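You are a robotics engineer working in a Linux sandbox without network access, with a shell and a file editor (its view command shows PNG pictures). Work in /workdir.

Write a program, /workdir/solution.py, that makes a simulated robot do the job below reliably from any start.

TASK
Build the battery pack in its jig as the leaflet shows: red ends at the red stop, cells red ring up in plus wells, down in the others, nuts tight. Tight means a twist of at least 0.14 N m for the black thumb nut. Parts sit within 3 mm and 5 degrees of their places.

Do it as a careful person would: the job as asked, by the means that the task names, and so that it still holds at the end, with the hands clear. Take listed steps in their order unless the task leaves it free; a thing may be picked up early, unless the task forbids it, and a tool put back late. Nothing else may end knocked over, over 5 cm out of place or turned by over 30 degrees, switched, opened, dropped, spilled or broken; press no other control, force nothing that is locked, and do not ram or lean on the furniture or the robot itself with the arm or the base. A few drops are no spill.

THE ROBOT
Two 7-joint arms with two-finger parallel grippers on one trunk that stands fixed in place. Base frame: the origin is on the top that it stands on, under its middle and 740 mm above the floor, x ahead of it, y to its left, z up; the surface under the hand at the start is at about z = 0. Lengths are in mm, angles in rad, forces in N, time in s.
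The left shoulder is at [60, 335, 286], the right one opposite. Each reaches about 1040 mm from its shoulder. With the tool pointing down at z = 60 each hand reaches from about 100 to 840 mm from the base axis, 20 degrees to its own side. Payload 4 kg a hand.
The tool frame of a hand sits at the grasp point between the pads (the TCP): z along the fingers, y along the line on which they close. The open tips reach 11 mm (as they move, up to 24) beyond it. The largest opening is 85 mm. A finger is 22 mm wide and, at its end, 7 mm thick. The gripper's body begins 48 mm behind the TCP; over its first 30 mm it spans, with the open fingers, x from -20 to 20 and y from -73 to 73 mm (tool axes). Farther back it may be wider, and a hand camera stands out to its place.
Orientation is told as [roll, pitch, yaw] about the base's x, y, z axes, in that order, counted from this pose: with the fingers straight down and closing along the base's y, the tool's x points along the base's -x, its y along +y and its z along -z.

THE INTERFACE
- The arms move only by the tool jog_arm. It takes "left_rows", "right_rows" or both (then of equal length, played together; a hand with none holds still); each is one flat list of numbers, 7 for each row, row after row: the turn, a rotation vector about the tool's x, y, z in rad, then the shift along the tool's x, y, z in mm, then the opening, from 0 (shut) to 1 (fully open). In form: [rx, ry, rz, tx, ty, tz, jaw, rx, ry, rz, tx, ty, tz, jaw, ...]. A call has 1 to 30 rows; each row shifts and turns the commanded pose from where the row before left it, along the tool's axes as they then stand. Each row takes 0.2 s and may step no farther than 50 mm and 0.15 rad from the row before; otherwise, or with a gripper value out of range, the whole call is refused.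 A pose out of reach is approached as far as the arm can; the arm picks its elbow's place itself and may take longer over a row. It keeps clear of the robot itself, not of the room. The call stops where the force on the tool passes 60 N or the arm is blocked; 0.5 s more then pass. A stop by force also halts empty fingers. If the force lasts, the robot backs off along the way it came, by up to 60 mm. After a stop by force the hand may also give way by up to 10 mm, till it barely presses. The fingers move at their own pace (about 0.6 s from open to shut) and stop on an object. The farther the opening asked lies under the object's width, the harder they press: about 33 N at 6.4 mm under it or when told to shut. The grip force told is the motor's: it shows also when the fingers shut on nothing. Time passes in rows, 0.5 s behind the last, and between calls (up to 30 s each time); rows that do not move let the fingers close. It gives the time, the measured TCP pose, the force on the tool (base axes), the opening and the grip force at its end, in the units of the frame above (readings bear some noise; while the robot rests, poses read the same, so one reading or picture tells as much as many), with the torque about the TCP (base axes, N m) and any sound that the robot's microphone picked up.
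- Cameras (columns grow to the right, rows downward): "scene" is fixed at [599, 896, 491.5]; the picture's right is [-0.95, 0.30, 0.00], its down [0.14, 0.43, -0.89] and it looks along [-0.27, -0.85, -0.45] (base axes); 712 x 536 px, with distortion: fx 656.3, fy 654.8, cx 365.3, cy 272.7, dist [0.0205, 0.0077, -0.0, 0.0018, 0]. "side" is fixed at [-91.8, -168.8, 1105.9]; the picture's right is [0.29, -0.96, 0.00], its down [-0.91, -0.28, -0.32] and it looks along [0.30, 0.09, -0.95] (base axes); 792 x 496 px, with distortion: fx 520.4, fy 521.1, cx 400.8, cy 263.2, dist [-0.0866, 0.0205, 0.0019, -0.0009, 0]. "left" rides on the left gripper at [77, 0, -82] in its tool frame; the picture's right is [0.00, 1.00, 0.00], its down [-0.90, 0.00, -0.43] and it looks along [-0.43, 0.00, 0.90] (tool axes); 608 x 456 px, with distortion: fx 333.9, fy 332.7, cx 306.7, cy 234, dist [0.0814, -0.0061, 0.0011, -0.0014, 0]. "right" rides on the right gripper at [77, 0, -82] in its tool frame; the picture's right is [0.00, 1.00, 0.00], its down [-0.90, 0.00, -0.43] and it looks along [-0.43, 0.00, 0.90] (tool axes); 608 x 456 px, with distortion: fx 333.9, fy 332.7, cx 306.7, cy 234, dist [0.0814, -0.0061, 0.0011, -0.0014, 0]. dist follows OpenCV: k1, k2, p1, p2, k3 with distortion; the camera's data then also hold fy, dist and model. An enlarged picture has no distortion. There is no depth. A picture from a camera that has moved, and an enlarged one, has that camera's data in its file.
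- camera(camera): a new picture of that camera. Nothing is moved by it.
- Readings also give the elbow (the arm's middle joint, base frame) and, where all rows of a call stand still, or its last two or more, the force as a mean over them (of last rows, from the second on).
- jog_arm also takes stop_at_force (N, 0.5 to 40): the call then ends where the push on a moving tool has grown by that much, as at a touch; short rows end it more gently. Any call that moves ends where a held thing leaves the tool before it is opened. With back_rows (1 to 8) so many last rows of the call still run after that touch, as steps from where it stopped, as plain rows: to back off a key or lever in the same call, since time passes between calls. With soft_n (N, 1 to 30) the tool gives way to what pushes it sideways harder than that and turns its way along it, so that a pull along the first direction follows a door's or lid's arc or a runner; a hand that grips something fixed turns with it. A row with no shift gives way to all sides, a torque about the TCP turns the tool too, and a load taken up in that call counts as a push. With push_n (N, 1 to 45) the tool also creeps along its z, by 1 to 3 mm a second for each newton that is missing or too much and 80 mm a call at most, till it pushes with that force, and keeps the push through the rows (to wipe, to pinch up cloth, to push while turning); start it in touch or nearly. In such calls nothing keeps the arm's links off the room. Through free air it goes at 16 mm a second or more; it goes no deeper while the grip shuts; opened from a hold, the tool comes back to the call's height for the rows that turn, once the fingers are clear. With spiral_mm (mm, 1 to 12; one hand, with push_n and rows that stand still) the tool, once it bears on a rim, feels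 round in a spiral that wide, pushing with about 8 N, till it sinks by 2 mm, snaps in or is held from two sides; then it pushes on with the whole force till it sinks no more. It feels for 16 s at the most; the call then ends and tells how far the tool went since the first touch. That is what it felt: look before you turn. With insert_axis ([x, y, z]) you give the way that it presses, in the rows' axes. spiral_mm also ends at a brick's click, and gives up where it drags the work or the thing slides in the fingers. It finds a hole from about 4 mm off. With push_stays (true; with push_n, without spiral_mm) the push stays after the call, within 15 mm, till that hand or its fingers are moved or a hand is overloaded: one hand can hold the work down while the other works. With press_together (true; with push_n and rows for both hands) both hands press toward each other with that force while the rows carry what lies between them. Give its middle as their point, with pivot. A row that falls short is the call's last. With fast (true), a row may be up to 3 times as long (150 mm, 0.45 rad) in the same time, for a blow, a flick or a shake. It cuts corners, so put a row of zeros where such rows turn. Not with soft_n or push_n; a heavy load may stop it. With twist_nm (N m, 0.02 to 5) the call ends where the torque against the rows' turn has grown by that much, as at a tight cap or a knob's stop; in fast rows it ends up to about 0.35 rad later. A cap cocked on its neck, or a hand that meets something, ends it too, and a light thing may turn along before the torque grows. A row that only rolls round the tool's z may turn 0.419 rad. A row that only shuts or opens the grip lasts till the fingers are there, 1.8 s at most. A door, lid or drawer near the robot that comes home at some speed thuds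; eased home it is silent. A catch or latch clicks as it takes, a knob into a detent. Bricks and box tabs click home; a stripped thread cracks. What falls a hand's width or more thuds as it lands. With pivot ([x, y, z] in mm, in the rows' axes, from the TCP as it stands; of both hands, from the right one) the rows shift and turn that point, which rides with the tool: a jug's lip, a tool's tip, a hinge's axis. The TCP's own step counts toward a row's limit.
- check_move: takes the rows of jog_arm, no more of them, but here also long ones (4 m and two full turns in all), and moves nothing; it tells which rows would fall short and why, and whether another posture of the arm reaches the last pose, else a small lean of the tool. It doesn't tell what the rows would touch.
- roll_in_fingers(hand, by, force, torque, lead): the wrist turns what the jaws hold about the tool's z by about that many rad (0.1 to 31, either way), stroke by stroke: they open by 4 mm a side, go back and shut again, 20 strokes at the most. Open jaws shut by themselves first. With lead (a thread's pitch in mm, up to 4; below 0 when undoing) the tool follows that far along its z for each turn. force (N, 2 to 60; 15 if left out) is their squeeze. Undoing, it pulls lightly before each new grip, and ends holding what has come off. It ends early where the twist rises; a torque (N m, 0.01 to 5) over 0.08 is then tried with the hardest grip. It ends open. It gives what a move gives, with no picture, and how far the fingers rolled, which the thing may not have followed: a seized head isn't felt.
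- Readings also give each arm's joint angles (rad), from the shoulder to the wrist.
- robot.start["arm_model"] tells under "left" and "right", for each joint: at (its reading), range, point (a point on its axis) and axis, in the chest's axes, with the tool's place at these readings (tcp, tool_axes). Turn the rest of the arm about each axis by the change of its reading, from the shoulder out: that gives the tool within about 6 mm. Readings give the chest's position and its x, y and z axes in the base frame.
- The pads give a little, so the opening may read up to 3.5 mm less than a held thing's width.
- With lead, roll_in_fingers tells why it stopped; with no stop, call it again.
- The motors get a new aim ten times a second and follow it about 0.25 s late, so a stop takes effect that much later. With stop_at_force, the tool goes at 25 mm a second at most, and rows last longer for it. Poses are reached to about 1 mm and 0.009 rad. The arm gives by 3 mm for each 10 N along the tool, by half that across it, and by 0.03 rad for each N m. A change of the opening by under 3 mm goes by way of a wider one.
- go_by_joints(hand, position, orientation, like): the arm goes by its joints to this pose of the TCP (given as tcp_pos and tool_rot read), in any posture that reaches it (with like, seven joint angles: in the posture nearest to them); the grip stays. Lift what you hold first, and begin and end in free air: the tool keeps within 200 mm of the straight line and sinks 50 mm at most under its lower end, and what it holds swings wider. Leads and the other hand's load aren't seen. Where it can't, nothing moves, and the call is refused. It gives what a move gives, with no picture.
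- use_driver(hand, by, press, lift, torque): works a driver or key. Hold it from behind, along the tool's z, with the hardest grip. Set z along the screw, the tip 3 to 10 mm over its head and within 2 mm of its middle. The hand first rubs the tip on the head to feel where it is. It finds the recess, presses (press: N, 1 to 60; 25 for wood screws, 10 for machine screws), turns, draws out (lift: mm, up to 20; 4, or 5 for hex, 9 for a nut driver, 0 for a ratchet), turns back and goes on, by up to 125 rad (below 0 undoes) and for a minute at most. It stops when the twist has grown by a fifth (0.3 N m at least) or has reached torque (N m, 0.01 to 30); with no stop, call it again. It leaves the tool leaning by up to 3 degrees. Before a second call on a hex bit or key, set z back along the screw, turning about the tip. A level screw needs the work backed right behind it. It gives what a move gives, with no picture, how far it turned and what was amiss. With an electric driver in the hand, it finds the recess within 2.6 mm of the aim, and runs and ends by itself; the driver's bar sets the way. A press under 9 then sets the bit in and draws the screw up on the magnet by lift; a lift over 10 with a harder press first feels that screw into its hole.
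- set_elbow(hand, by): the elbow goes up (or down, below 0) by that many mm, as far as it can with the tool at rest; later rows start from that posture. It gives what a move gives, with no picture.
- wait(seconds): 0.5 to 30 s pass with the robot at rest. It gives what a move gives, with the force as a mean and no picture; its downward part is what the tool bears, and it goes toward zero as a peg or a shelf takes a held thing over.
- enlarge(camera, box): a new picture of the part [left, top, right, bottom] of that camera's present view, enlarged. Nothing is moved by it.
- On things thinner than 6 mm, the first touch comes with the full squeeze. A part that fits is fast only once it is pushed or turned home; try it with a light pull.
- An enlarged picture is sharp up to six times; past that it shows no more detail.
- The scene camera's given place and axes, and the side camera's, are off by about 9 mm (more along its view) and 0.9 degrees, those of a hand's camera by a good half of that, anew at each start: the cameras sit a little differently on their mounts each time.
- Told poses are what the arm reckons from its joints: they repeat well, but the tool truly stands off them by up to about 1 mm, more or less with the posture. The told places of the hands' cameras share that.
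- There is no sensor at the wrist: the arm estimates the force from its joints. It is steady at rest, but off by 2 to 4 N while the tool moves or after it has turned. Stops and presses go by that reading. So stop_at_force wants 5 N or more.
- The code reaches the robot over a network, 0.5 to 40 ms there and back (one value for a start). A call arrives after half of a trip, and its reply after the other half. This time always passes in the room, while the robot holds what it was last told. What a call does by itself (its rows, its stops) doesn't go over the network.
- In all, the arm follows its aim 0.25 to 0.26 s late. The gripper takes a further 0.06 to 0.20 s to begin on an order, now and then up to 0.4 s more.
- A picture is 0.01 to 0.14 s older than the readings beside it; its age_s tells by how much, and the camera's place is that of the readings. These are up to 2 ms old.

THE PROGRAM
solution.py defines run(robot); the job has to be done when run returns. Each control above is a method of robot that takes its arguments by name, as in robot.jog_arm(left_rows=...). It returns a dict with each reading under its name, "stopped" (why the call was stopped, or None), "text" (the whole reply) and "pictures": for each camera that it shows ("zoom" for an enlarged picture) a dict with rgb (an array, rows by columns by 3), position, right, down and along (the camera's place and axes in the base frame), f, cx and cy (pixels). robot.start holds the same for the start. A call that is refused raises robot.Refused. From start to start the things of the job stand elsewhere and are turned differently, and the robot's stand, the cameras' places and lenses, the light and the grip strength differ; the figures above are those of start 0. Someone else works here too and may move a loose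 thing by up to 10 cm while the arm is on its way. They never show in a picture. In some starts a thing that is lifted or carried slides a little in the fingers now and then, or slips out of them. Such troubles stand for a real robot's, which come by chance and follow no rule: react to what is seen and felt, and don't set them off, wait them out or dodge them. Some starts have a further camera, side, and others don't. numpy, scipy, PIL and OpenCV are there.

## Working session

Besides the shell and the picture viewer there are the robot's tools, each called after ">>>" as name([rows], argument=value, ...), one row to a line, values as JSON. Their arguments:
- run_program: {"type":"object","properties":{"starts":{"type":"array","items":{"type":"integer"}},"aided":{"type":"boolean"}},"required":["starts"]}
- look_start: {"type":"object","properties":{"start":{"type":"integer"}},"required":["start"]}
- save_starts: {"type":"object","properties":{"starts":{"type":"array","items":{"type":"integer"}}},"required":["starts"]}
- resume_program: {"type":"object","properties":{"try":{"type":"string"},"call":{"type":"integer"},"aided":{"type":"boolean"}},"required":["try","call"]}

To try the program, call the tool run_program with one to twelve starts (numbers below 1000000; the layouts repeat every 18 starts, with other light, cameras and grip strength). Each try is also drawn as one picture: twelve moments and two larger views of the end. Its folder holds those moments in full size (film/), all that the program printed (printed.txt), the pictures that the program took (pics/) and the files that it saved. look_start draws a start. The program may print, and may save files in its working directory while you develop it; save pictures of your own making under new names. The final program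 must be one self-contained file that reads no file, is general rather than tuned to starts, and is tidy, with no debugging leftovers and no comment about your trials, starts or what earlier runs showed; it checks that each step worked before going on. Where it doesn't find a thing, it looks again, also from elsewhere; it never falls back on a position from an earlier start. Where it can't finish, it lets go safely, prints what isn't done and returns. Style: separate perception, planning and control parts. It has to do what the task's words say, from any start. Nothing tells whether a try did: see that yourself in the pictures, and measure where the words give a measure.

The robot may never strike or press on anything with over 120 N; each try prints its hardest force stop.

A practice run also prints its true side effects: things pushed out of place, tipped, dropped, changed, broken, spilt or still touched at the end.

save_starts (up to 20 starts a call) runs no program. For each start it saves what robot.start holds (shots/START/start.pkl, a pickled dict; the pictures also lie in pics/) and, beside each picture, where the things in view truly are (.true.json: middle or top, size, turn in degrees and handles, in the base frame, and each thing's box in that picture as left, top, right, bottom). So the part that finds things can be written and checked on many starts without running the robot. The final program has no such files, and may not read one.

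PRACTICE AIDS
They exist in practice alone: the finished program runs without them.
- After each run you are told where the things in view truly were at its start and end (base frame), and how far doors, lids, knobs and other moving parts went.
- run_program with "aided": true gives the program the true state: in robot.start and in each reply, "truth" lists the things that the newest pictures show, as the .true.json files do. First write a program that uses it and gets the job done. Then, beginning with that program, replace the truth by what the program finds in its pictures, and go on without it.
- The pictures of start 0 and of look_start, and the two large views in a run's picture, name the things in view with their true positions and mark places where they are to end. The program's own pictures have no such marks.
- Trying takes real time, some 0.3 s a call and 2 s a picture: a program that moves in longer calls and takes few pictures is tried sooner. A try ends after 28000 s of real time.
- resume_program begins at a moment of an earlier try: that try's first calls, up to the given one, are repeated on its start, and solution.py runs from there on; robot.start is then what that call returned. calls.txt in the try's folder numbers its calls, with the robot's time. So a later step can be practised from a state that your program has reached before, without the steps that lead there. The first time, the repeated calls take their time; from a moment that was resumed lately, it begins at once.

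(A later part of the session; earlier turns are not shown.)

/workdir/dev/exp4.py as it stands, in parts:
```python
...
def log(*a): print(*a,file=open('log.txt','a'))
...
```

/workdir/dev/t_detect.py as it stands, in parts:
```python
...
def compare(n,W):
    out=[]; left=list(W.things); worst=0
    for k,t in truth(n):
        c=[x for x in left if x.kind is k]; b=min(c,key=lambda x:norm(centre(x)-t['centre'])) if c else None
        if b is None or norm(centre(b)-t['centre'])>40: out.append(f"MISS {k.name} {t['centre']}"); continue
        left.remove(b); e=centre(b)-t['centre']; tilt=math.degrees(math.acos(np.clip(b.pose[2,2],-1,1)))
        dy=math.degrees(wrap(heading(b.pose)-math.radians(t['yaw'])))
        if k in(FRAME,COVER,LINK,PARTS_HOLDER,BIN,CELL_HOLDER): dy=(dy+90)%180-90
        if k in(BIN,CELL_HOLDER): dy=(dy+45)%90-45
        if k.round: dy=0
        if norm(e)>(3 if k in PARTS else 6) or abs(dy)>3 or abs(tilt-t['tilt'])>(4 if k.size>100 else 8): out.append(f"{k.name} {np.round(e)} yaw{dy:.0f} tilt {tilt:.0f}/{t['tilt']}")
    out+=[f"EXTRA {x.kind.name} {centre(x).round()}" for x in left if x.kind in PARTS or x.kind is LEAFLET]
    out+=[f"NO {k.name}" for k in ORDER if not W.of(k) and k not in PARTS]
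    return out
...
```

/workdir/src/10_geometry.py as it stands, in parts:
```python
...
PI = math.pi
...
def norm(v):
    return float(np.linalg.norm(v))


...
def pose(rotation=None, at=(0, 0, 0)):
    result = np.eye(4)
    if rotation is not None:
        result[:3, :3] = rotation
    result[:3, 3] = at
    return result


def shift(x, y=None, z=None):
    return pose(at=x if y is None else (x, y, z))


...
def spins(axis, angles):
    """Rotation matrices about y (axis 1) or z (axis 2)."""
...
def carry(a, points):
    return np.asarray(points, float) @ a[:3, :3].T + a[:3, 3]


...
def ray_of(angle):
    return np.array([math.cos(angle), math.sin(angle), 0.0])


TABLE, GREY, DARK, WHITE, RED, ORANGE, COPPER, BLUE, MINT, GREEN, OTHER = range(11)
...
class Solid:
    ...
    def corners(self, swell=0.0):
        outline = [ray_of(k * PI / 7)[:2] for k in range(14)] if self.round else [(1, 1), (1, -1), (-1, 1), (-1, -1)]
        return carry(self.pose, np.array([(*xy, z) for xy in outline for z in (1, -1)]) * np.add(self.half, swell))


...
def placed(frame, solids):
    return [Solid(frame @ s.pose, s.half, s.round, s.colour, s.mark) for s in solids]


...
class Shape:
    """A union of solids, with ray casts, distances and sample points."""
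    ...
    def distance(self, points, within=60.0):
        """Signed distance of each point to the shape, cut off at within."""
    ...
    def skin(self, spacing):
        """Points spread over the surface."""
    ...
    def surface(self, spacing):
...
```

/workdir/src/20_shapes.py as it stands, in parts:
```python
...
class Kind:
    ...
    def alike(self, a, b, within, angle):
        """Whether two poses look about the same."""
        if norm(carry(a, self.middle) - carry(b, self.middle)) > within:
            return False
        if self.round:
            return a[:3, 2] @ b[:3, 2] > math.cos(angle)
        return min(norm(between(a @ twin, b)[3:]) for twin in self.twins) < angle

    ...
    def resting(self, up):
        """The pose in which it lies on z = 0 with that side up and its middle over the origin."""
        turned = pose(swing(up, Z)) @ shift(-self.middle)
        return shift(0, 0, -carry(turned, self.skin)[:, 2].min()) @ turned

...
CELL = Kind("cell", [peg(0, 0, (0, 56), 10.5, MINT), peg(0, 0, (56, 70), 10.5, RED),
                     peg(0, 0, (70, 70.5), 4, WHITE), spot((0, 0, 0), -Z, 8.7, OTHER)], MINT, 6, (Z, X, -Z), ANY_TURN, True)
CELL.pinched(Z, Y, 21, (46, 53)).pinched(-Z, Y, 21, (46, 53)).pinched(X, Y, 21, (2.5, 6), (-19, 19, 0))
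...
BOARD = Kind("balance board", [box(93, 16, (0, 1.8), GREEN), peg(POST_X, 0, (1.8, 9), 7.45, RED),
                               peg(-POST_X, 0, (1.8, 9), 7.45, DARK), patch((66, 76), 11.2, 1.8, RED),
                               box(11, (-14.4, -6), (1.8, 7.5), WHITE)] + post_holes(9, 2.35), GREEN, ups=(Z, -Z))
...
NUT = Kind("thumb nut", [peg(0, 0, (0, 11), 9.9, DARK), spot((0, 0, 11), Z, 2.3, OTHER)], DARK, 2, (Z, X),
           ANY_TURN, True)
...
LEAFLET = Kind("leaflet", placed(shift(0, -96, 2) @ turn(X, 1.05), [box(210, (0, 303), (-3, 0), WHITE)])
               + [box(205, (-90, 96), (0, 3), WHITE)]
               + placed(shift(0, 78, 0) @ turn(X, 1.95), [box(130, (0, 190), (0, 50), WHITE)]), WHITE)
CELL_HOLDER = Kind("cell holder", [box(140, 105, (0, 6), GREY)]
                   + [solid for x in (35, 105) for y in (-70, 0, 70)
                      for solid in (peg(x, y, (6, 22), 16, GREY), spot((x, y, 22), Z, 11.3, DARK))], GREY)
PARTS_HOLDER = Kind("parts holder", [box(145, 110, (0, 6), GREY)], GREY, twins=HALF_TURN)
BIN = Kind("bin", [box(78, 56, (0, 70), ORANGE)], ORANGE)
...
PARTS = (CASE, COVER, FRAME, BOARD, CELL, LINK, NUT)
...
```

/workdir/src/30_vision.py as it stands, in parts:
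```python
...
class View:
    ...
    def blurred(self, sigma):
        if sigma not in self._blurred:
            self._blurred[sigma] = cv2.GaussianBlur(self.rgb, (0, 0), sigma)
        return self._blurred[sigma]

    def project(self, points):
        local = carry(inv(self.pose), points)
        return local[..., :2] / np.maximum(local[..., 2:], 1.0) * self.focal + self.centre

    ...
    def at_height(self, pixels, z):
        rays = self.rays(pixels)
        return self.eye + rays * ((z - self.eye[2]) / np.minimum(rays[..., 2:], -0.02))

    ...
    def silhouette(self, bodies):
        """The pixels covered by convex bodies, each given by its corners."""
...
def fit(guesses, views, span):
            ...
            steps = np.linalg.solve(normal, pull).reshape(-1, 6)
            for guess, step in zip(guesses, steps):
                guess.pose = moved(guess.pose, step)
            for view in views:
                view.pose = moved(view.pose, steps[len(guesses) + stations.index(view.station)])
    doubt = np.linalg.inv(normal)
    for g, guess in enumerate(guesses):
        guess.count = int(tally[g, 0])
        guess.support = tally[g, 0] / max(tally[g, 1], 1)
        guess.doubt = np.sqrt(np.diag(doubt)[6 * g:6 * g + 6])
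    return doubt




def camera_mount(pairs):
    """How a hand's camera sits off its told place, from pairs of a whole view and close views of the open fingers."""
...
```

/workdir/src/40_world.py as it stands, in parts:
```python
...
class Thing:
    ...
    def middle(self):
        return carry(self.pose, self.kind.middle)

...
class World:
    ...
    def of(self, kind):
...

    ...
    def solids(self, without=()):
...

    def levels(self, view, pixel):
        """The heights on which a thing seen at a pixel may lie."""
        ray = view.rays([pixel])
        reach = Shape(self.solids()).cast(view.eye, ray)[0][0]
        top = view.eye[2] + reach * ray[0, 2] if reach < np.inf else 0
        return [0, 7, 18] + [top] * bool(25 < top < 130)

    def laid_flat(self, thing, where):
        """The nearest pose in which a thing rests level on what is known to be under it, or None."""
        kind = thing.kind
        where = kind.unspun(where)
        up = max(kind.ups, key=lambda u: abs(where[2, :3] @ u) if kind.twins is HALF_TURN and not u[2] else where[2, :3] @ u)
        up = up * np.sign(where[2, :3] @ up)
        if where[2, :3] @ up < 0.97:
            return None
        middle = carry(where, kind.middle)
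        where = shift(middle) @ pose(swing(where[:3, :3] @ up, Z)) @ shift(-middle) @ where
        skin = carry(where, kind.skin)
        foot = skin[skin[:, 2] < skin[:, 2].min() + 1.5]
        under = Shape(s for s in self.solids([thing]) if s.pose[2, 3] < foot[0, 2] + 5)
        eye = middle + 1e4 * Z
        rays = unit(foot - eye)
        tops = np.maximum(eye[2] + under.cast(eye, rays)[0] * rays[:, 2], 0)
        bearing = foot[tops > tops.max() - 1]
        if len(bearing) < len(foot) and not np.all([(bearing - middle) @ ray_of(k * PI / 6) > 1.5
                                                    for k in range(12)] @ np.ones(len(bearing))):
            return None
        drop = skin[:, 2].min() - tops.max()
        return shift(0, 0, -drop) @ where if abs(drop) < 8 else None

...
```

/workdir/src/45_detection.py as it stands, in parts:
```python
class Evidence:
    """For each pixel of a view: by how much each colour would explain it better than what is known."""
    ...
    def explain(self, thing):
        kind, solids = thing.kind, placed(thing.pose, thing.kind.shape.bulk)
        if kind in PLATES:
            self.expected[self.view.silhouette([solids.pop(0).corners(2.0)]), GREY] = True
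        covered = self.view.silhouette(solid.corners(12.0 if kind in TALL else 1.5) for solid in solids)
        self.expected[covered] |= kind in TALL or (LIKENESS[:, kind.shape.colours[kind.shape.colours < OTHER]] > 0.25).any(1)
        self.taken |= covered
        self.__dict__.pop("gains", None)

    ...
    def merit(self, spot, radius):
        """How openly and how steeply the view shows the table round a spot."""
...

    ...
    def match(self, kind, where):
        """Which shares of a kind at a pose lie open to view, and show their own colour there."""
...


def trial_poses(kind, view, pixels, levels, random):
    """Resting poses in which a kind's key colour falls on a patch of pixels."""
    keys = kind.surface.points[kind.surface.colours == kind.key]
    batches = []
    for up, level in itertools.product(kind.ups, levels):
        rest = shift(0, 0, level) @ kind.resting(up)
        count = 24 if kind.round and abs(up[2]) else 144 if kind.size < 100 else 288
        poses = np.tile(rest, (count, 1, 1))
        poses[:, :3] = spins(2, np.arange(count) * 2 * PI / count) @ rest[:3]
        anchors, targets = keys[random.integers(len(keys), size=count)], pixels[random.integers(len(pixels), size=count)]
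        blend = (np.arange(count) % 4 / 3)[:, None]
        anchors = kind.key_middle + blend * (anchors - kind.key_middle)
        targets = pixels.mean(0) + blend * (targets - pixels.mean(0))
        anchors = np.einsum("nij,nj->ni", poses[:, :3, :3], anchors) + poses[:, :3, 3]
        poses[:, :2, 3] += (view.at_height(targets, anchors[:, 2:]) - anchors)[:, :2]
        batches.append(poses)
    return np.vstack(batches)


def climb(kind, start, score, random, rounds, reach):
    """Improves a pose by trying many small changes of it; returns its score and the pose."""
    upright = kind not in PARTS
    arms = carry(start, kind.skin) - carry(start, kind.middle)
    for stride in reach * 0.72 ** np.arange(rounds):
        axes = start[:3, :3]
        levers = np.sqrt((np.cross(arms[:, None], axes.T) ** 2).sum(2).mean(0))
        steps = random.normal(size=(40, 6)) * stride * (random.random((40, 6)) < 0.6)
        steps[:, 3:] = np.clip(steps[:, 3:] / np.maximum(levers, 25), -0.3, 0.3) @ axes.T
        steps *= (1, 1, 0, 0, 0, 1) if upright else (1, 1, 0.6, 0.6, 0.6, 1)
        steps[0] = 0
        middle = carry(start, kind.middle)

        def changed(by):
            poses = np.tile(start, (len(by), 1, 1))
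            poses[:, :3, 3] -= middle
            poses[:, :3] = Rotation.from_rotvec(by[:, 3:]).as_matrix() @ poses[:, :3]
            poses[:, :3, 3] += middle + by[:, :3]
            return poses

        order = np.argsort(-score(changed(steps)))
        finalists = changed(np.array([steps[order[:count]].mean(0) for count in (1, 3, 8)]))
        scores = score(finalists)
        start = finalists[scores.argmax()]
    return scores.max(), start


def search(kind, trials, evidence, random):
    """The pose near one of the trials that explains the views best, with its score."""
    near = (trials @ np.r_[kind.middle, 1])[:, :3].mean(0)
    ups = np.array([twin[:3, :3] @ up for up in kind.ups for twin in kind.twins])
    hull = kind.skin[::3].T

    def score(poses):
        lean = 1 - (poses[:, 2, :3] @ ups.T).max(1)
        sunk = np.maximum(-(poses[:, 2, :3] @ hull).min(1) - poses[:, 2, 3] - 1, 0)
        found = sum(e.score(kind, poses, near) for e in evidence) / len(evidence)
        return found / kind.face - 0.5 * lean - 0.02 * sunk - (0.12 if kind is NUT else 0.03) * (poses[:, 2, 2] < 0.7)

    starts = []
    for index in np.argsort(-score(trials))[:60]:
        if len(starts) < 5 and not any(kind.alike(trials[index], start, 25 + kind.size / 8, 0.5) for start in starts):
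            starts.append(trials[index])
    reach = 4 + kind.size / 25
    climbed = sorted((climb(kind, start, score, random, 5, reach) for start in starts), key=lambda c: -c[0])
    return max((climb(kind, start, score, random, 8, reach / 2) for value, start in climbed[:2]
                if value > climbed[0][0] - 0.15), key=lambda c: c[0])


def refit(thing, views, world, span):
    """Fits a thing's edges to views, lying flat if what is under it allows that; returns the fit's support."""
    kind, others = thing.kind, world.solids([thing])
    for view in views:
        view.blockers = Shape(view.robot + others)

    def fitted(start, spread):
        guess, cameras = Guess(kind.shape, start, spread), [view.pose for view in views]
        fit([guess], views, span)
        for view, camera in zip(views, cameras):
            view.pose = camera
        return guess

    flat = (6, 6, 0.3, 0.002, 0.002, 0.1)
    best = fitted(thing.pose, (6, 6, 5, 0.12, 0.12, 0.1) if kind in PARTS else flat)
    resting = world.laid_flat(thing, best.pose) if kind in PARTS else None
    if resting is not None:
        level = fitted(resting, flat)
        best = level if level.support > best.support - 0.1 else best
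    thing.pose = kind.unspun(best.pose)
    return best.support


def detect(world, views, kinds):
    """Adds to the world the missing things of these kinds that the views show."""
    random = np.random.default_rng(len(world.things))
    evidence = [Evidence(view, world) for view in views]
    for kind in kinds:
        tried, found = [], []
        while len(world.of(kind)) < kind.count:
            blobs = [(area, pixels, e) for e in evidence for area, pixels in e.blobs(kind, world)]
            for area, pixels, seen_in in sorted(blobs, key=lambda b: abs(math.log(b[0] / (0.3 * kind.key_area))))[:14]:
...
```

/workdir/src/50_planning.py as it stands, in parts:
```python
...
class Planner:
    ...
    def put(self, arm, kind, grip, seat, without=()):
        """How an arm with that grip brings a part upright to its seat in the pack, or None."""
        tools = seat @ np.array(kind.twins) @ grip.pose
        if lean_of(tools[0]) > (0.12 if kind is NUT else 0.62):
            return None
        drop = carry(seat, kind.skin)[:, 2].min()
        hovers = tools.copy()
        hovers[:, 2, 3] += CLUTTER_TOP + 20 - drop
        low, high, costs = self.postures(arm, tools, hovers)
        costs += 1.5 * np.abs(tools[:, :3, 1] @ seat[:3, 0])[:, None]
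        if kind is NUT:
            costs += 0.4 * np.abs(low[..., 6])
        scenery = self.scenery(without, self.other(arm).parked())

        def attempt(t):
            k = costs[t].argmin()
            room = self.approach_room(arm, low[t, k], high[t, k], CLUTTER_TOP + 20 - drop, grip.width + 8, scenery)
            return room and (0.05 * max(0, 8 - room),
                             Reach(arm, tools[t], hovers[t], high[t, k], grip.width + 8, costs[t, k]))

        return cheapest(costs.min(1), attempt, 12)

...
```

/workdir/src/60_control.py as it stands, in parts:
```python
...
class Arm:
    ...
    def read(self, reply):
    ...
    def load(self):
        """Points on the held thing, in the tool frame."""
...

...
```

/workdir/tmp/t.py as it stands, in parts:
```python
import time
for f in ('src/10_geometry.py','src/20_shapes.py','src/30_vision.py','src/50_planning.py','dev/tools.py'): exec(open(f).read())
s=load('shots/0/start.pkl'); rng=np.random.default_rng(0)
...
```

```bash
cd /workdir && python3 - <<'P'
s=open('src/45_detection.py').read()
a=s.index('def trial_poses'); b=s.index('def climb')
s=s[:a]+'''def trial_poses(kind, up, view, pixels, levels, random):
    """Poses with that side up in which a kind's key colour falls on a patch of pixels."""
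    keys = kind.surface.points[kind.surface.colours == kind.key]
    count = 24 if kind.round and abs(up[2]) else 144 if kind.size < 100 else 288
    blend = (np.arange(count) % 4 / 3)[:, None]
    batches = []
    for level in levels:
        rest = shift(0, 0, level) @ kind.resting(up)
        poses = np.tile(rest, (count, 1, 1))
        poses[:, :3] = spins(2, np.arange(count) * 2 * PI / count) @ rest[:3]
        anchors, targets = keys[random.integers(len(keys), size=count)], pixels[random.integers(len(pixels), size=count)]
        anchors = kind.key_middle + blend * (anchors - kind.key_middle)
        targets = pixels.mean(0) + blend * (targets - pixels.mean(0))
        anchors = np.einsum("nij,nj->ni", poses[:, :3, :3], anchors) + poses[:, :3, 3]
        poses[:, :2, 3] += (view.at_height(targets, anchors[:, 2:]) - anchors)[:, :2]
        batches.append(poses)
    return np.vstack(batches)


'''+s[b:]
a=s.index('def search'); b=s.index('def refit')
s=s[:a]+'''def search(kind, batches, evidence, random):
    """For each batch of trial poses that shows promise, the pose near them that explains the views best."""
    near = (batches[0] @ np.r_[kind.middle, 1])[:, :3].mean(0)
    ups = np.array([twin[:3, :3] @ up for up in kind.ups for twin in kind.twins])
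    hull = kind.skin[::3].T

    def score(poses):
        lean = 1 - (poses[:, 2, :3] @ ups.T).max(1)
        sunk = np.maximum(-(poses[:, 2, :3] @ hull).min(1) - poses[:, 2, 3] - 1, 0)
        found = sum(e.score(kind, poses, near) for e in evidence) / len(evidence)
        return found / kind.face - (0.5 if kind.size > 100 else 1.5) * lean - 0.02 * sunk

    reach, found = 4 + kind.size / 25, []
    scores = [score(trials) for trials in batches]
    for trials, values in zip(batches, scores):
        if values.max() < max(map(np.max, scores)) - 0.35:
            continue
        starts = []
        for index in np.argsort(-values)[:60]:
            if len(starts) < 4 and not any(kind.alike(trials[index], start, 25 + kind.size / 8, 0.5) for start in starts):
                starts.append(trials[index])
        found += [climb(kind, start, score, random, 5, reach) for start in starts]
    finalists = []
    for value, start in sorted(found, key=lambda f: -f[0]):
        if (len(finalists) < 3 and value > max(0.0, max(f[0] for f in found) - 0.25)
                and not any(kind.alike(start, other, 10 + kind.size / 20, 0.6) for other in finalists)):
            finalists.append(start)
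    return [climb(kind, start, score, random, 8, reach / 2) for start in finalists]


'''+s[b:]
a=s.index('def detect')
s=s[:a]+'''def candidates(kind, pixels, seen_in, evidence, world, random):
    """Things of a kind that may lie on a patch of pixels: their worth, and the evidence for them."""
    view = seen_in.view
    spot = view.at_height(pixels.mean(0), min(kind.key_middle[2], 40))
    best = sorted(evidence, key=lambda e: -e.merit(spot, kind.size / 2))[:3]
    best = [e for e in best if e is seen_in or e.merit(spot, kind.size / 2) > 0.25] or [seen_in]
    levels = world.levels(view, pixels.mean(0)) if kind in PARTS else [0]
    for score, where in search(kind, [trial_poses(kind, up, view, pixels, levels, random) for up in kind.ups],
                               best, random):
        thing = Thing(kind, where)
        if score > 0.1 and shows(thing, best):
            support = refit(thing, [e.view for e in best], world, 4.0)
            worth = min(score, 0.8) + 1.5 * support - 0.1 * (thing.pose[2, 2] < 0.7)
            DEBUG.append((kind.name, thing.middle.round(), round(math.degrees(math.acos(min(1,thing.pose[2,2])))), 'sc', round(score, 2), len(best), 'sup', round(support, 2), round(worth, 2)))
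            yield worth, thing, best


def shows(thing, evidence):
    """Whether enough of a thing lies open to view, and mostly in its own colours."""
    open_share, agreeing = np.sum([e.match(thing.kind, thing.pose) for e in evidence], axis=0)
    return open_share > 0.45 and agreeing > 0.55 * open_share


def detect(world, views, kinds):
    """Adds to the world the missing things of these kinds that the views show."""
    random = np.random.default_rng(len(world.things))
    evidence = [Evidence(view, world) for view in views]
    for kind in kinds:
        tried, found = [], []
        while len(world.of(kind)) < kind.count:
            blobs = sorted(((abs(math.log(area / (0.3 * kind.key_area))), pixels, e) for e in evidence
                            for area, pixels in e.blobs(kind, world)), key=lambda blob: blob[0])
            before = len(tried)
            for _, pixels, e in blobs:
                spot = e.view.at_height(pixels.mean(0), min(kind.key_middle[2], 40))
                if len(tried) < before + 12 and all(norm((spot - old)[:2]) > 8 + kind.size / 12 for old in tried):
                    tried.append(spot)
                    found += candidates(kind, pixels, e, evidence, world, random)
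            if len(tried) == before + 12 < 36 and kind is NUT:
                continue
            known = len(world.things)
            for worth, thing, best in sorted(found, key=lambda f: -f[0]):
                if worth > (1.2 if kind in PARTS else 0.6) and len(world.of(kind)) < kind.count and shows(thing, best):
                    world.things.append(thing)
                    DEBUG.append(('  ACCEPT', kind.name, thing.middle.round(), round(worth, 2)))
                    for e in evidence:
                        e.explain(thing)
            if len(world.things) == known and (len(tried) < before + 12 or len(tried) > 35):
                break
            tried = tried if len(world.things) == known else []
            found = []
DEBUG = []
'''
open('src/45_detection.py','w').write(s)
s=open('src/30_vision.py').read()
s=s.replace("tally[g, 0] / max(tally[g, 1], 1)","tally[g, 0] / max(tally[g, 1], 16)").replace("    return doubt\n\n\n\n\ndef","    return doubt\n\n\ndef")
open('src/30_vision.py','w').write(s)
s=open('dev/t_detect.py').read()
s=s.replace("if k in(BIN,CELL_HOLDER)","if k is LEAFLET and norm(e)<18: continue\n        if k is PARTS_HOLDER: e[2]=0\n        if k in(BIN,CELL_HOLDER,PARTS_HOLDER)").replace(" or x.kind is LEAFLET]","]")
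open('dev/t_detect.py','w').write(s)
P
cat > dev/all_detect.sh <<'P'
export OMP_NUM_THREADS=1; cd /workdir; (python3 dev/t_detect.py 0 1 2 3 4 5 6 7 8 -v > tmp/d1.txt 2>&1 & python3 dev/t_detect.py 9 10 11 12 13 14 15 16 17 -v > tmp/d2.txt 2>&1; wait); grep -hv '^   ' tmp/d1.txt tmp/d2.txt
P
bash dev/all_detect.sh
```

```text
0 37s cell [1. 2. 3.] yaw0 tilt 2/0; thumb nut [ 2. -0.  2.] yaw0 tilt 107/0; thumb nut [1. 0. 1.] yaw0 tilt 111/0
1 40s cell link [-2. -1.  6.] yaw-1 tilt 16/0; thumb nut [ 0. -2.  0.] yaw0 tilt 104/0; thumb nut [ 1. -3.  3.] yaw0 tilt 105/0
2 34s thumb nut [-0. -1.  0.] yaw0 tilt 102/0; thumb nut [-0. -1.  0.] yaw0 tilt 108/0
3 36s thumb nut [-1.  0.  3.] yaw0 tilt 90/0; thumb nut [-2.  1.  3.] yaw0 tilt 90/0
4 33s cell case [-3.  0.  6.] yaw-1 tilt 3/3; thumb nut [-0. -1.  2.] yaw0 tilt 109/0; thumb nut [ 1. -1. -1.] yaw0 tilt 104/0
5 34s cell [ 0. -0.  4.] yaw0 tilt 2/0; cell [ 1. -1.  4.] yaw0 tilt 0/0; cell link [-0.  0.  3.] yaw-0 tilt 6/9
6 27s pack cover [-1. -0.  3.] yaw0 tilt 7/9; MISS cell [162.0, 2.0, 41.0]; cell [ 4.  0. 12.] yaw0 tilt 1/0; cell link [ 5. -1. 14.] yaw-3 tilt 5/11
7 30s MISS cell [425.0, 229.0, 41.0]; MISS cell [454.0, 273.0, 41.0]; cell link [-0. -1.  2.] yaw3 tilt 7/0; thumb nut [ 0. -1.  2.] yaw0 tilt 107/0
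8 33s thumb nut [0. 0. 1.] yaw0 tilt 101/0
9 46s cell link [-0.  1. 10.] yaw0 tilt 10/95; thumb nut [-0.  0.  0.] yaw0 tilt 107/0; thumb nut [-1.  0.  3.] yaw0 tilt 90/0
10 42s cell [-2. -1.  8.] yaw0 tilt 1/0; thumb nut [-0. -1.  2.] yaw0 tilt 105/0; thumb nut [-0. -1.  1.] yaw0 tilt 113/0
11 36s pack cover [-0. -0.  1.] yaw-0 tilt 4/0; thumb nut [ 1. -2.  3.] yaw0 tilt 90/0
12 40s thumb nut [ 0. -2.  3.] yaw0 tilt 90/0; MISS thumb nut [166.0, 56.0, 6.0]; EXTRA thumb nut [ 389. -424.   14.]
13 27s cell case [ 5. -0. -1.] yaw-2 tilt 0/0; balance board [ 3. -0.  1.] yaw0 tilt 1/0; cell [ 2.  2. -3.] yaw0 tilt 0/0; cell [3. 1. 1.] yaw0 tilt 0/0; cell link [ 4.  2. -5.] yaw-0 tilt 5/0; thumb nut [ 2.  1. -2.] yaw0 tilt 101/0; MISS thumb nut [139.0, 244.0, 6.0]; EXTRA thumb nut [ 248. -205.   11.]
14 32s cell [-0.  0.  5.] yaw0 tilt 1/0; thumb nut [1. 0. 2.] yaw0 tilt 106/0
15 32s cell case [ 2.  2. -1.] yaw-0 tilt 0/0; cell link [3. 1. 0.] yaw-0 tilt 0/95; cell link [-0.  1. -0.] yaw4 tilt 0/0
16 35s pack cover [-2.  1.  2.] yaw-0 tilt 4/4; MISS thumb nut [215.0, 655.0, 9.0]; EXTRA thumb nut [279. 152.  23.]
17 27s pack cover [ 0. -0.  4.] yaw0 tilt 5/4
```

```bash
cd /workdir && cat > dev/dshow.py <<'P'
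import sys
cur=None;D={}
for f in('tmp/d1.txt','tmp/d2.txt'):
    for l in open(f):
        if not l.startswith('   '): cur=int(l.split()[0]); D[cur]=[]
        else: D[cur].append(' '.join(l.split()))
k=sys.argv[1]
for n in map(int,sys.argv[3:]):
    L=[l.replace(k.strip(' ['),'').strip() for l in D[n] if k in l and 'ACCEPT' not in l]; L.sort(key=lambda l:-float(l.split()[-1])); print(n,' | '.join(L[:int(sys.argv[2])]))
P
python3 dev/dshow.py 'thumb nut' 7 0 3 12 13 16; python3 dev/dshow.py 'cell [' 9 6 7;  python3 dev/dshow.py 'cell link' 7 9 15 6; python3 dev/dshow.py 'cell holder' 5 1 4
```

```text
0 [193. 28. 7.] 111 sc 0.53 3 sup 0.94 1.85 | [142. 175. 8.] 107 sc 0.51 3 sup 0.94 1.83 | [193. 28. 9.] 62 sc 0.51 3 sup 0.88 1.73 | [193. 28. 9.] 71 sc 0.51 3 sup 0.87 1.72 | [141. 175. 7.] 103 sc 0.49 3 sup 0.85 1.66 | [462. -94. 15.] 88 sc 0.22 3 sup 1.0 1.62 | [468. -68. 16.] 90 sc 0.28 3 sup 0.94 1.58
3 [169. 333. 9.] 90 sc 0.58 3 sup 0.94 1.89 | [168. 335. 10.] 90 sc 0.55 3 sup 0.83 1.69 | [199. 219. 9.] 90 sc 0.53 3 sup 0.84 1.69 | [425. -50. 17.] 87 sc 0.5 3 sup 0.83 1.64 | [170. 333. 9.] 90 sc 0.56 3 sup 0.76 1.6 | [201. 219. 9.] 90 sc 0.51 3 sup 0.8 1.6 | [ 288. -224. 31.] 95 sc 0.55 2 sup 0.74 1.57
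12 [147. 279. 9.] 90 sc 0.67 3 sup 0.89 1.91 | [147. 279. 9.] 90 sc 0.65 3 sup 0.84 1.81 | [147. 279. 9.] 90 sc 0.64 3 sup 0.84 1.81 | [ 389. -424. 14.] 95 sc 0.64 3 sup 0.78 1.71 | [166. 56. 8.] 105 sc 0.55 3 sup 0.84 1.7 | [166. 56. 8.] 77 sc 0.55 3 sup 0.84 1.7 | [ 365. -406. 25.] 105 sc 0.42 3 sup 0.89 1.65
13 [ 248. -205. 11.] 0 sc 0.81 2 sup 0.78 1.97 | [181. 441. 10.] 101 sc 0.56 2 sup 1.0 1.96 | [ 251. -203. 35.] 11 sc 0.85 2 sup 0.75 1.92 | [143. 240. 10.] 90 sc 0.49 1 sup 1.0 1.89 | [ 251. -215. 31.] 110 sc 0.79 2 sup 0.8 1.89 | [142. 240. 10.] 90 sc 0.47 1 sup 1.0 1.87 | [ 250. -204. 17.] 21 sc 0.85 2 sup 0.7 1.85
16 [186. 516. 11.] 0 sc 0.84 2 sup 1.0 2.3 | [187. 515. 10.] 110 sc 0.84 2 sup 1.0 2.2 | [187. 515. 10.] 105 sc 0.84 2 sup 0.9 2.04 | [279. 152. 23.] 90 sc 0.46 3 sup 0.94 1.76 | [331. 160. 27.] 85 sc 0.46 3 sup 0.92 1.74 | [380. 169. 28.] 86 sc 0.48 3 sup 0.9 1.72 | [280. 152. 23.] 87 sc 0.49 3 sup 0.88 1.71
6 [103. 179. 35.] 0 sc 0.51 3 sup 0.95 1.94 | [ 77. 146. 35.] 0 sc 0.48 3 sup 0.95 1.91 | [327. 48. 53.] 1 sc 0.35 1 sup 1.0 1.85 | [236. -47. 41.] 0 sc 0.3 2 sup 0.99 1.79 | [310. 100. 41.] 0 sc 0.3 1 sup 0.91 1.67 | [327. 49. 39.] 177 sc 0.11 1 sup 0.94 1.42
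7 [575. 235. 35.] 0 sc 0.47 2 sup 0.99 1.95 | [620. 254. 35.] 0 sc 0.41 2 sup 0.98 1.87 | [620. 254. 35.] 0 sc 0.3 3 sup 0.97 1.76 | [385. 284. 41.] 0 sc 0.36 3 sup 0.91 1.72 | [410. 385. 40.] 0 sc 0.29 3 sup 0.93 1.69 | [622. 255. 36.] 180 sc 0.18 3 sup 0.88 1.4 | [604. 246. 28.] 74 sc 0.28 2 sup 0.77 1.34 | [571. 233. 36.] 180 sc 0.26 2 sup 0.78 1.33 | [410. 384. 36.] 180 sc 0.12 3 sup 0.82 1.25
9 [401. 405. 12.] 0 sc 1.05 3 sup 0.91 2.17 | [423. 324. 6.] 0 sc 0.97 3 sup 0.9 2.16 | [225. 392. 17.] 10 sc 0.77 3 sup 0.8 1.97 | [224. 392. 7.] 90 sc 0.81 3 sup 0.8 1.9 | [225. 386. 17.] 163 sc 0.78 3 sup 0.76 1.82 | [422. 323. 7.] 156 sc 0.9 3 sup 0.74 1.82 | [400. 404. 13.] 90 sc 1.02 3 sup 0.74 1.8
15 [235. 280. 12.] 0 sc 0.93 2 sup 0.94 2.2 | [213. 175. 6.] 0 sc 0.85 2 sup 0.9 2.15 | [422. 187. 6.] 0 sc 0.83 3 sup 0.88 2.11 | [422. 187. 6.] 0 sc 0.82 3 sup 0.83 2.05 | [421. 187. 7.] 90 sc 0.88 3 sup 0.87 2.01 | [421. 187. 7.] 90 sc 0.89 3 sup 0.86 1.99 | [212. 174. 7.] 90 sc 0.81 2 sup 0.85 1.98
6 [356. 127. 24.] 5 sc 0.9 1 sup 0.94 2.22 | [ 197. -238. 6.] 0 sc 0.67 2 sup 1.0 2.17 | [494. -59. 6.] 0 sc 0.9 3 sup 0.88 2.11 | [493. -58. -1.] 154 sc 0.86 3 sup 0.84 1.96 | [ 198. -235. 8.] 180 sc 0.69 2 sup 0.82 1.82 | [ 198. -238. 7.] 90 sc 0.67 2 sup 0.81 1.79 | [350. 130. 9.] 8 sc 0.86 1 sup 0.65 1.77
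1 [370. 380. 4.] 0 sc 0.84 3 sup 0.9 2.16 | [370. 380. 4.] 0 sc 0.84 3 sup 0.91 2.16 | [370. 379. 4.] 0 sc 0.77 3 sup 0.9 2.12 | [371. 379. 4.] 0 sc 0.85 3 sup 0.82 2.02 | [370. 379. 4.] 0 sc 0.89 3 sup 0.8 2.0
4 [366. 469. 5.] 0 sc 0.81 3 sup 0.92 2.18 | [366. 469. 5.] 0 sc 0.79 3 sup 0.93 2.17 | [364. 470. 4.] 0 sc 1.03 3 sup 0.89 2.13 | [364. 470. 4.] 0 sc 1.06 3 sup 0.88 2.12 | [364. 470. 4.] 0 sc 1.09 3 sup 0.88 2.12
```

```bash
cd /workdir && python3 - <<'P'
s=open('src/45_detection.py').read()
s=s.replace('''        self.taken |= covered
''','''        holes = [s for s in placed(thing.pose, kind.solids) if s.mark and s.colour in (OTHER, DARK)]
        self.expected[self.view.silhouette(hole.corners(2.0) for hole in holes), DARK] = True
        self.taken |= covered
''')
s=s.replace("def search(kind, batches, evidence, random):","def search(kind, batches, levels, evidence, random):")
s=s.replace('''        sunk = np.maximum(-(poses[:, 2, :3] @ hull).min(1) - poses[:, 2, 3] - 1, 0)
''','''        afloat = np.abs((poses[:, 2, :3] @ hull).min(1) + poses[:, 2, 3] - np.c_[levels]).min(0)
''').replace("0.02 * sunk","0.02 * np.maximum(afloat - 2, 0)")
s=s.replace('''        if values.max() < max(map(np.max, scores)) - 0.35:''','''        if values.max() < max(map(np.max, scores)) - 0.35 and trials is not batches[0]:''')
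a=s.index("        found += [climb(kind, start, score, random, 5"); b=s.index("def refit")
s=s[:a]+'''        climbed = sorted((climb(kind, start, score, random, 5, reach) for start in starts), key=lambda c: -c[0])
        rivals = [c for c in climbed[1:] if c[0] > climbed[0][0] - 0.2
                  and not kind.alike(c[1], climbed[0][1], 10 + kind.size / 20, 0.6) and kind is not NUT]
        found += [climb(kind, start, score, random, 8, reach / 2) for value, start in climbed[:1] + rivals[:1]
                  if value > -0.1]
    return [(value, where) for value, where in found
            if value > max(f[0] for f in found) - (0.5 if kind is NUT else 0.25)]


def bore_contrast(nut, view):
    """By how much a nut's bore is darker than all of the face round it, as a log ratio."""
    def ring(radius):
        return np.array([radius * ray_of(k * PI / 5) for k in range(10)])

    middles = np.vstack([np.zeros(3), ring(0.8), ring(1.6)]) + 11 * Z
    points = middles[:, None] + np.vstack([np.zeros(3), ring(5.8)])
    pixels = view.project(carry(nut.pose, points)).astype(np.float32)
    logs = np.log(cv2.remap(view.blurred(0.7), pixels, None, cv2.INTER_CUBIC).clip(0).mean(2) + 3)
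    return max(0.0, (logs[:, 1:].min(1) - logs[:, 0] - 0.5 * np.ptp(logs[:, 1:], axis=1)).max())


'''+s[b:]
s=s.replace('''    levels = world.levels(view, pixels.mean(0)) if kind in PARTS else [0]
    for score, where in search(kind, [trial_poses(kind, up, view, pixels, levels, random) for up in kind.ups],
                               best, random):''','''    levels = world.levels(view, pixels.mean(0)) + [18] * (kind is BOARD) if kind in PARTS else [0]
    batches = [trial_poses(kind, up, view, pixels, levels, random) for up in kind.ups]
    for score, where in search(kind, batches, levels, best, random):''')
s=s.replace('''        if score > 0.1 and shows(thing, best):''','''        if score > 0.1 and shows(thing, best) and (kind not in PARTS or not world.buried(thing)):''')
s=s.replace('''            DEBUG.append((kind.name, thing.middle''','''            if kind is NUT:
                worth += min(1.0, 5 * max(bore_contrast(thing, e.view) for e in best)) - 0.5
            DEBUG.append((kind.name, thing.middle''').replace("'sup', round(support, 2), round(worth","'sup', round(support, 2), [round(float(bore_contrast(thing, e.view)),2) for e in best if kind is NUT], round(worth")
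open('src/45_detection.py','w').write(s)
s=open('src/40_world.py').read()
s=s.replace("return [0, 7, 18] + [top] * bool(25 < top < 130)","return [0, 7] + [top] * bool(14 < top < 130)")
s=s.replace('''    def laid_flat(''','''    def buried(self, thing):
        """Whether a thing would lie inside another one."""
        return Shape(self.solids([thing])).distance(thing.middle[None])[0] < -1

    def laid_flat(''')
open('src/40_world.py','w').write(s)
s=open('src/20_shapes.py').read()
s=s.replace("8.7, OTHER)], MINT, 6,","8.7, OTHER)], RED, 6,")
open('src/20_shapes.py','w').write(s)
P
bash dev/all_detect.sh; python3 dev/dshow.py 'thumb nut' 5 0 3 12 13 16
```

```text
0 32s 
1 32s 
2 30s cell link [-1. -2.  2.] yaw-1 tilt 11/0
3 26s 
4 25s thumb nut [ 0. -1. -1.] yaw0 tilt 105/0
5 28s cell [ 0. -1.  4.] yaw0 tilt 2/0; cell [ 1. -1.  4.] yaw0 tilt 0/0
6 33s cell link [-1. -2. -1.] yaw-6 tilt 9/11
7 31s cell link [-0. -1.  1.] yaw3 tilt 7/0
8 34s 
9 38s 
10 36s 
11 30s 
12 29s 
13 25s balance board [ 3. -0.  1.] yaw0 tilt 1/0; cell [ 2.  1. -3.] yaw0 tilt 0/0; cell [3. 1. 1.] yaw0 tilt 0/0; thumb nut [ 3.  1. -1.] yaw0 tilt 0/0; MISS thumb nut [139.0, 244.0, 6.0]; EXTRA thumb nut [ 249. -220.   11.]
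14 31s 
15 31s cell case [ 2.  2. -1.] yaw-0 tilt 0/0; cell link [-0.  1. -0.] yaw4 tilt 0/0
16 32s thumb nut [-1.  1.  1.] yaw0 tilt 14/31
17 30s pack cover [ 0. -0.  3.] yaw0 tilt 5/4; cell [-5. -2.  9.] yaw0 tilt 90/90
0 [193. 29. 5.] 0 sc 0.43 3 sup 0.98 [0.62, 1.08, 0.67] 2.39 | [142. 176. 5.] 0 sc 0.36 3 sup 1.0 [0.82, 0.76, 0.62] 2.36 | [193. 28. 7.] 111 sc 0.54 3 sup 0.96 [0.0, 0.0, 0.18] 2.3 | [142. 174. 10.] 90 sc 0.52 3 sup 0.85 [0.0, 0.0, 0.0] 1.19 | [ 317. -284. 18.] 100 sc 0.17 3 sup 0.86 [0.0, 0.0, 0.0] 0.85
3 [170. 333. 5.] 0 sc 0.5 3 sup 1.0 [1.41, 0.77, 1.51] 2.5 | [201. 218. 5.] 0 sc 0.43 3 sup 1.0 [1.19, 0.7, 1.51] 2.43 | [169. 333. 9.] 90 sc 0.59 3 sup 0.91 [0.0, 0.0, 0.0] 1.35 | [199. 219. 9.] 90 sc 0.55 3 sup 0.84 [0.0, 0.0, 0.0] 1.2 | [ 337. -274. 10.] 83 sc 0.21 3 sup 0.94 [0.0, 0.0, 0.0] 1.02
12 [147. 280. 6.] 0 sc 0.56 3 sup 1.0 [0.47, 0.74, 0.98] 2.56 | [166. 56. 5.] 0 sc 0.44 3 sup 0.99 [0.86, 0.87, 1.0] 2.42 | [147. 280. 9.] 90 sc 0.69 3 sup 0.96 [0.0, 0.0, 0.05] 1.79 | [166. 55. 10.] 90 sc 0.56 3 sup 0.74 [0.0, 0.0, 0.0] 1.07 | [ 390. -423. 15.] 90 sc 0.63 3 sup 0.69 [0.0, 0.0, 0.0] 1.06
13 [182. 441. 10.] 0 sc 0.53 2 sup 1.0 [1.47, 0.43] 2.53 | [142. 243. 5.] 0 sc 0.21 1 sup 1.0 [0.69] 2.21 | [ 249. -220. 11.] 0 sc 0.85 2 sup 0.76 [0.0, 0.0] 1.44 | [142. 240. 10.] 90 sc 0.49 1 sup 1.0 [0.0] 1.39 | [ 246. -220. 15.] 90 sc 0.72 3 sup 0.79 [0.0, 0.0, 0.0] 1.31
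16 [186. 516. 11.] 0 sc 0.85 2 sup 1.0 [1.18, 1.66] 2.8 | [187. 516. 11.] 109 sc 0.86 2 sup 1.0 [0.0, 1.66] 2.7 | [214. 656. 10.] 14 sc 0.2 3 sup 0.82 [0.06, 0.13, 0.0] 1.59 | [ 274. -106. 11.] 0 sc 0.68 3 sup 0.66 [0.0, 0.0, 0.0] 1.17 | [ 276. -107. 11.] 0 sc 0.69 3 sup 0.64 [0.0, 0.0, 0.0] 1.15
```

```bash
cd /workdir && grep -h " insert\| roll\| spiral" runs/00[7-9]*/printed.txt runs/010*/printed.txt | cut -c1-260 | awk 'NR%2==1' | head -24; grep -h "part in seat" runs/007*/printed.txt | grep low | cut -c1-75 | head -16; python3 - <<'P'
exec(open('dev/off.py').read())
for n in range(18):
    w=dict(load(f'tmp/world{n}.pkl')); j=w['jig'][:3,3]; print(n,j[:2].round(),[round(norm(j[:2]-(60,y))) for y in (335,-335)],end='; ')
P
```

```text
 insert False stopped in row 17 (right hand): the force on the tool changed by as much as was asked; the commanded pose now lies on the row's line, as far along as the tool got tool vs seat [ 0.   -0.49  0.67  3.21  2.39  5.56] [-1.4  1.4 -0.4] 32.0
 insert False stopped in row 28 (left hand): the force on the tool changed by as much as was asked; the commanded pose now lies on the row's line, as far along as the tool got tool vs seat [-0.06 -0.7   0.09 -1.1   3.8   1.24] [-0.2 -0.2  0.8] 20.8
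 insert False stopped in row 27 (right hand): the force on the tool changed by as much as was asked; the commanded pose now lies on the row's line, as far along as the tool got tool vs seat [-0.18 -0.98 -0.25  0.38  1.27 -0.19] [-0.9  0.1 -0.9] 20.8
 insert False stopped in row 27 (right hand): the force on the tool changed by as much as was asked; the commanded pose now lies on the row's line, as far along as the tool got tool vs seat [ 0.05  0.34 -0.8  -4.34  1.09  1.23] [1.5 0.5 3.4] 20.8
 insert False stopped in row 11 (left hand): the force on the tool changed by as much as was asked; the commanded pose now lies on the row's line, as far along as the tool got tool vs seat [ 0.33 -0.61  0.05  1.08  4.86 -3.13] [ 0.9 -1.   0.1] 12.0
 insert False stopped in row 11 (left hand): the force on the tool changed by as much as was asked; the commanded pose now lies on the row's line, as far along as the tool got tool vs seat [ 0.45 -1.13 -0.39  2.17  4.9  -2.29] [-0.6 -0.9  0.3] 12.0
 insert False stopped in row 14 (left hand): the force on the tool changed by as much as was asked; the commanded pose now lies on the row's line, as far along as the tool got tool vs seat [-0.07  0.12  2.88 -3.2   3.76  0.68] [-2.6 -3.9 -1.4] 39.2
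 roll [  -1.31   -0.64    3.13   14.77   24.2  1579.16] {'stopped': None, 'clock': 824.7, 'fingers rolled': 17.279, 'strokes': 6}
 roll [  -1.61   -1.64    0.83   28.38    9.63 1406.24] {'stopped': None, 'clock': 958.0, 'fingers rolled': 12.566, 'strokes': 5}
 spiral [-1.11 -1.13  3.77  3.29 -2.45 -5.94] clock: 1015.1 | left_tcp_pos: [442.1, 215.6, 247.5] | left_tool_rot: [-0.002, -0.852, -2.096] | left_force: [-1.7, 1.1, -0.2] | left_mean force: [-2.06, 1.23, -0.53] | left_moment: [0.11, -0.29, 0.09] | left_grippe
 roll [359.5 -93.8 138.1] -2.972 28.8 [-0.21, 0.01, 0.02] {'stopped': None, 'clock': 831.0, 'fingers rolled': 17.0, 'strokes': 6, 'truth': [{'name': 'cell case', 'centre': [360.0, -10.0, 62.0], 'size': [186.0, 32.0, 108.0], 'yaw': -90.0, 'tilt': 0, 'foot_top_z
 roll [360.   74.7 137. ] -3.061 29.6 [0.07, 0.07, -0.13] {'stopped': None, 'clock': 941.3, 'fingers rolled': 16.755, 'strokes': 6, 'truth': [{'name': 'cell case', 'centre': [360.0, -10.0, 62.0], 'size': [186.0, 32.0, 108.0], 'yaw': -90.0, 'tilt': 0, 'foot_top
 roll [360.1  75.2 135.1] -1.487 28.8 [0.18, -0.06, -0.04] {'stopped': 'the twist at the wrist rose to the torque asked for', 'clock': 1089.6, 'fingers rolled': 14.382, 'strokes': 7, 'truth': [{'name': 'cell case', 'centre': [360.0, -10.0, 62.0], 'size': [186.
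 roll [359.3 -93.7 137.9] -0.698 28.8 [-0.34, 0.28, -0.02] {'stopped': 'the twist at the wrist rose to the torque asked for', 'clock': 1146.7, 'fingers rolled': 0.035, 'strokes': 2, 'truth': [{'name': 'cell case', 'centre': [360.0, -10.0, 62.0], 'size': [186.0
 roll [359.9  74.8 132.6] -1.183 28.8 [-0.12, -0.15, -0.18] {'stopped': 'the twist at the wrist rose to the torque asked for', 'clock': 1188.7, 'fingers rolled': 0.0, 'strokes': 2, 'truth': [{'name': 'cell case', 'centre': [360.0, -10.0, 62.0], 'size': [186.0,
  low 2 part in seat [-1.83 -0.44 21.29 -6.2  -6.55 -2.22] sup 0.94 1.00 n 
  low 3 part in seat [-0.14  0.08 21.13  5.06 -5.98 -1.79] sup 0.91 0.95 n 
  low 2 part in seat [ 1.02 -0.03 36.9  -2.16 -2.57  3.14] sup 0.84 0.86 n 
  low 3 part in seat [ 0.94  0.12 36.78 -0.08 -3.39  3.1 ] sup 0.85 0.85 n 
  low 2 part in seat [-0.42 -0.24 37.06 -3.48 -1.63  1.35] sup 0.88 0.95 n 
  low 3 part in seat [-0.28 -0.14 37.22 -1.64 -0.44  1.36] sup 0.95 0.89 n 
  low 2 part in seat [ 0.79 -0.18 37.09 -2.18 -3.83 -6.39] sup 0.86 0.98 n 
  low 3 part in seat [-0.16  0.02 36.87  1.22 -2.72 -6.09] sup 0.88 0.91 n 
  low 2 part in seat [  0.19  -3.02 -39.22 -30.34  -1.32  -0.52] sup 1.00 0
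  low 3 part in seat [  0.16   0.49 -36.9    1.48   0.29  -0.53] sup 0.99 0
  low 2 part in seat [  0.7    1.6  -38.33  16.3    3.81  -7.36] sup 0.90 0
  low 3 part in seat [  0.92  -0.01 -36.13  -4.25  -1.67  -7.23] sup 0.96 0
  low 2 part in seat [ -0.06   2.03 -40.03  22.18  -2.3   -0.44] sup 0.98 0
  low 3 part in seat [ -0.16  -0.76 -36.81  -4.04  -2.31  -0.65] sup 0.93 0
  low 2 part in seat [-0.56 -1.09 55.93 -2.86  4.4   2.93] sup 0.92 0.00 n 
  low 3 part in seat [ 0.1  -0.26 55.34 -3.68  3.64  1.09] sup 0.90 0.96 n 
0 [361. -10.] [458, 443]; 1 [360.  88.] [389, 518]; 2 [360. -10.] [457, 442]; 3 [360.  89.] [387, 519]; 4 [360. 190.] [333, 604]; 5 [511.  60.] [529, 600]; 6 [ 403. -176.] [615, 378]; 7 [360. -10.] [457, 442]; 8 [310.  40.] [386, 451]; 9 [359. 190.] [332, 604]; 10 [360.  89.] [388, 520]; 11 [ 360. -310.] [712, 301]; 12 [360. -60.] [496, 407]; 13 [313. 140.] [319, 538]; 14 [360. 188.] [334, 603]; 15 [361.  90.] [388, 520]; 16 [358. 190.] [332, 604]; 17 [ 360. -310.] [711, 301]; 
```

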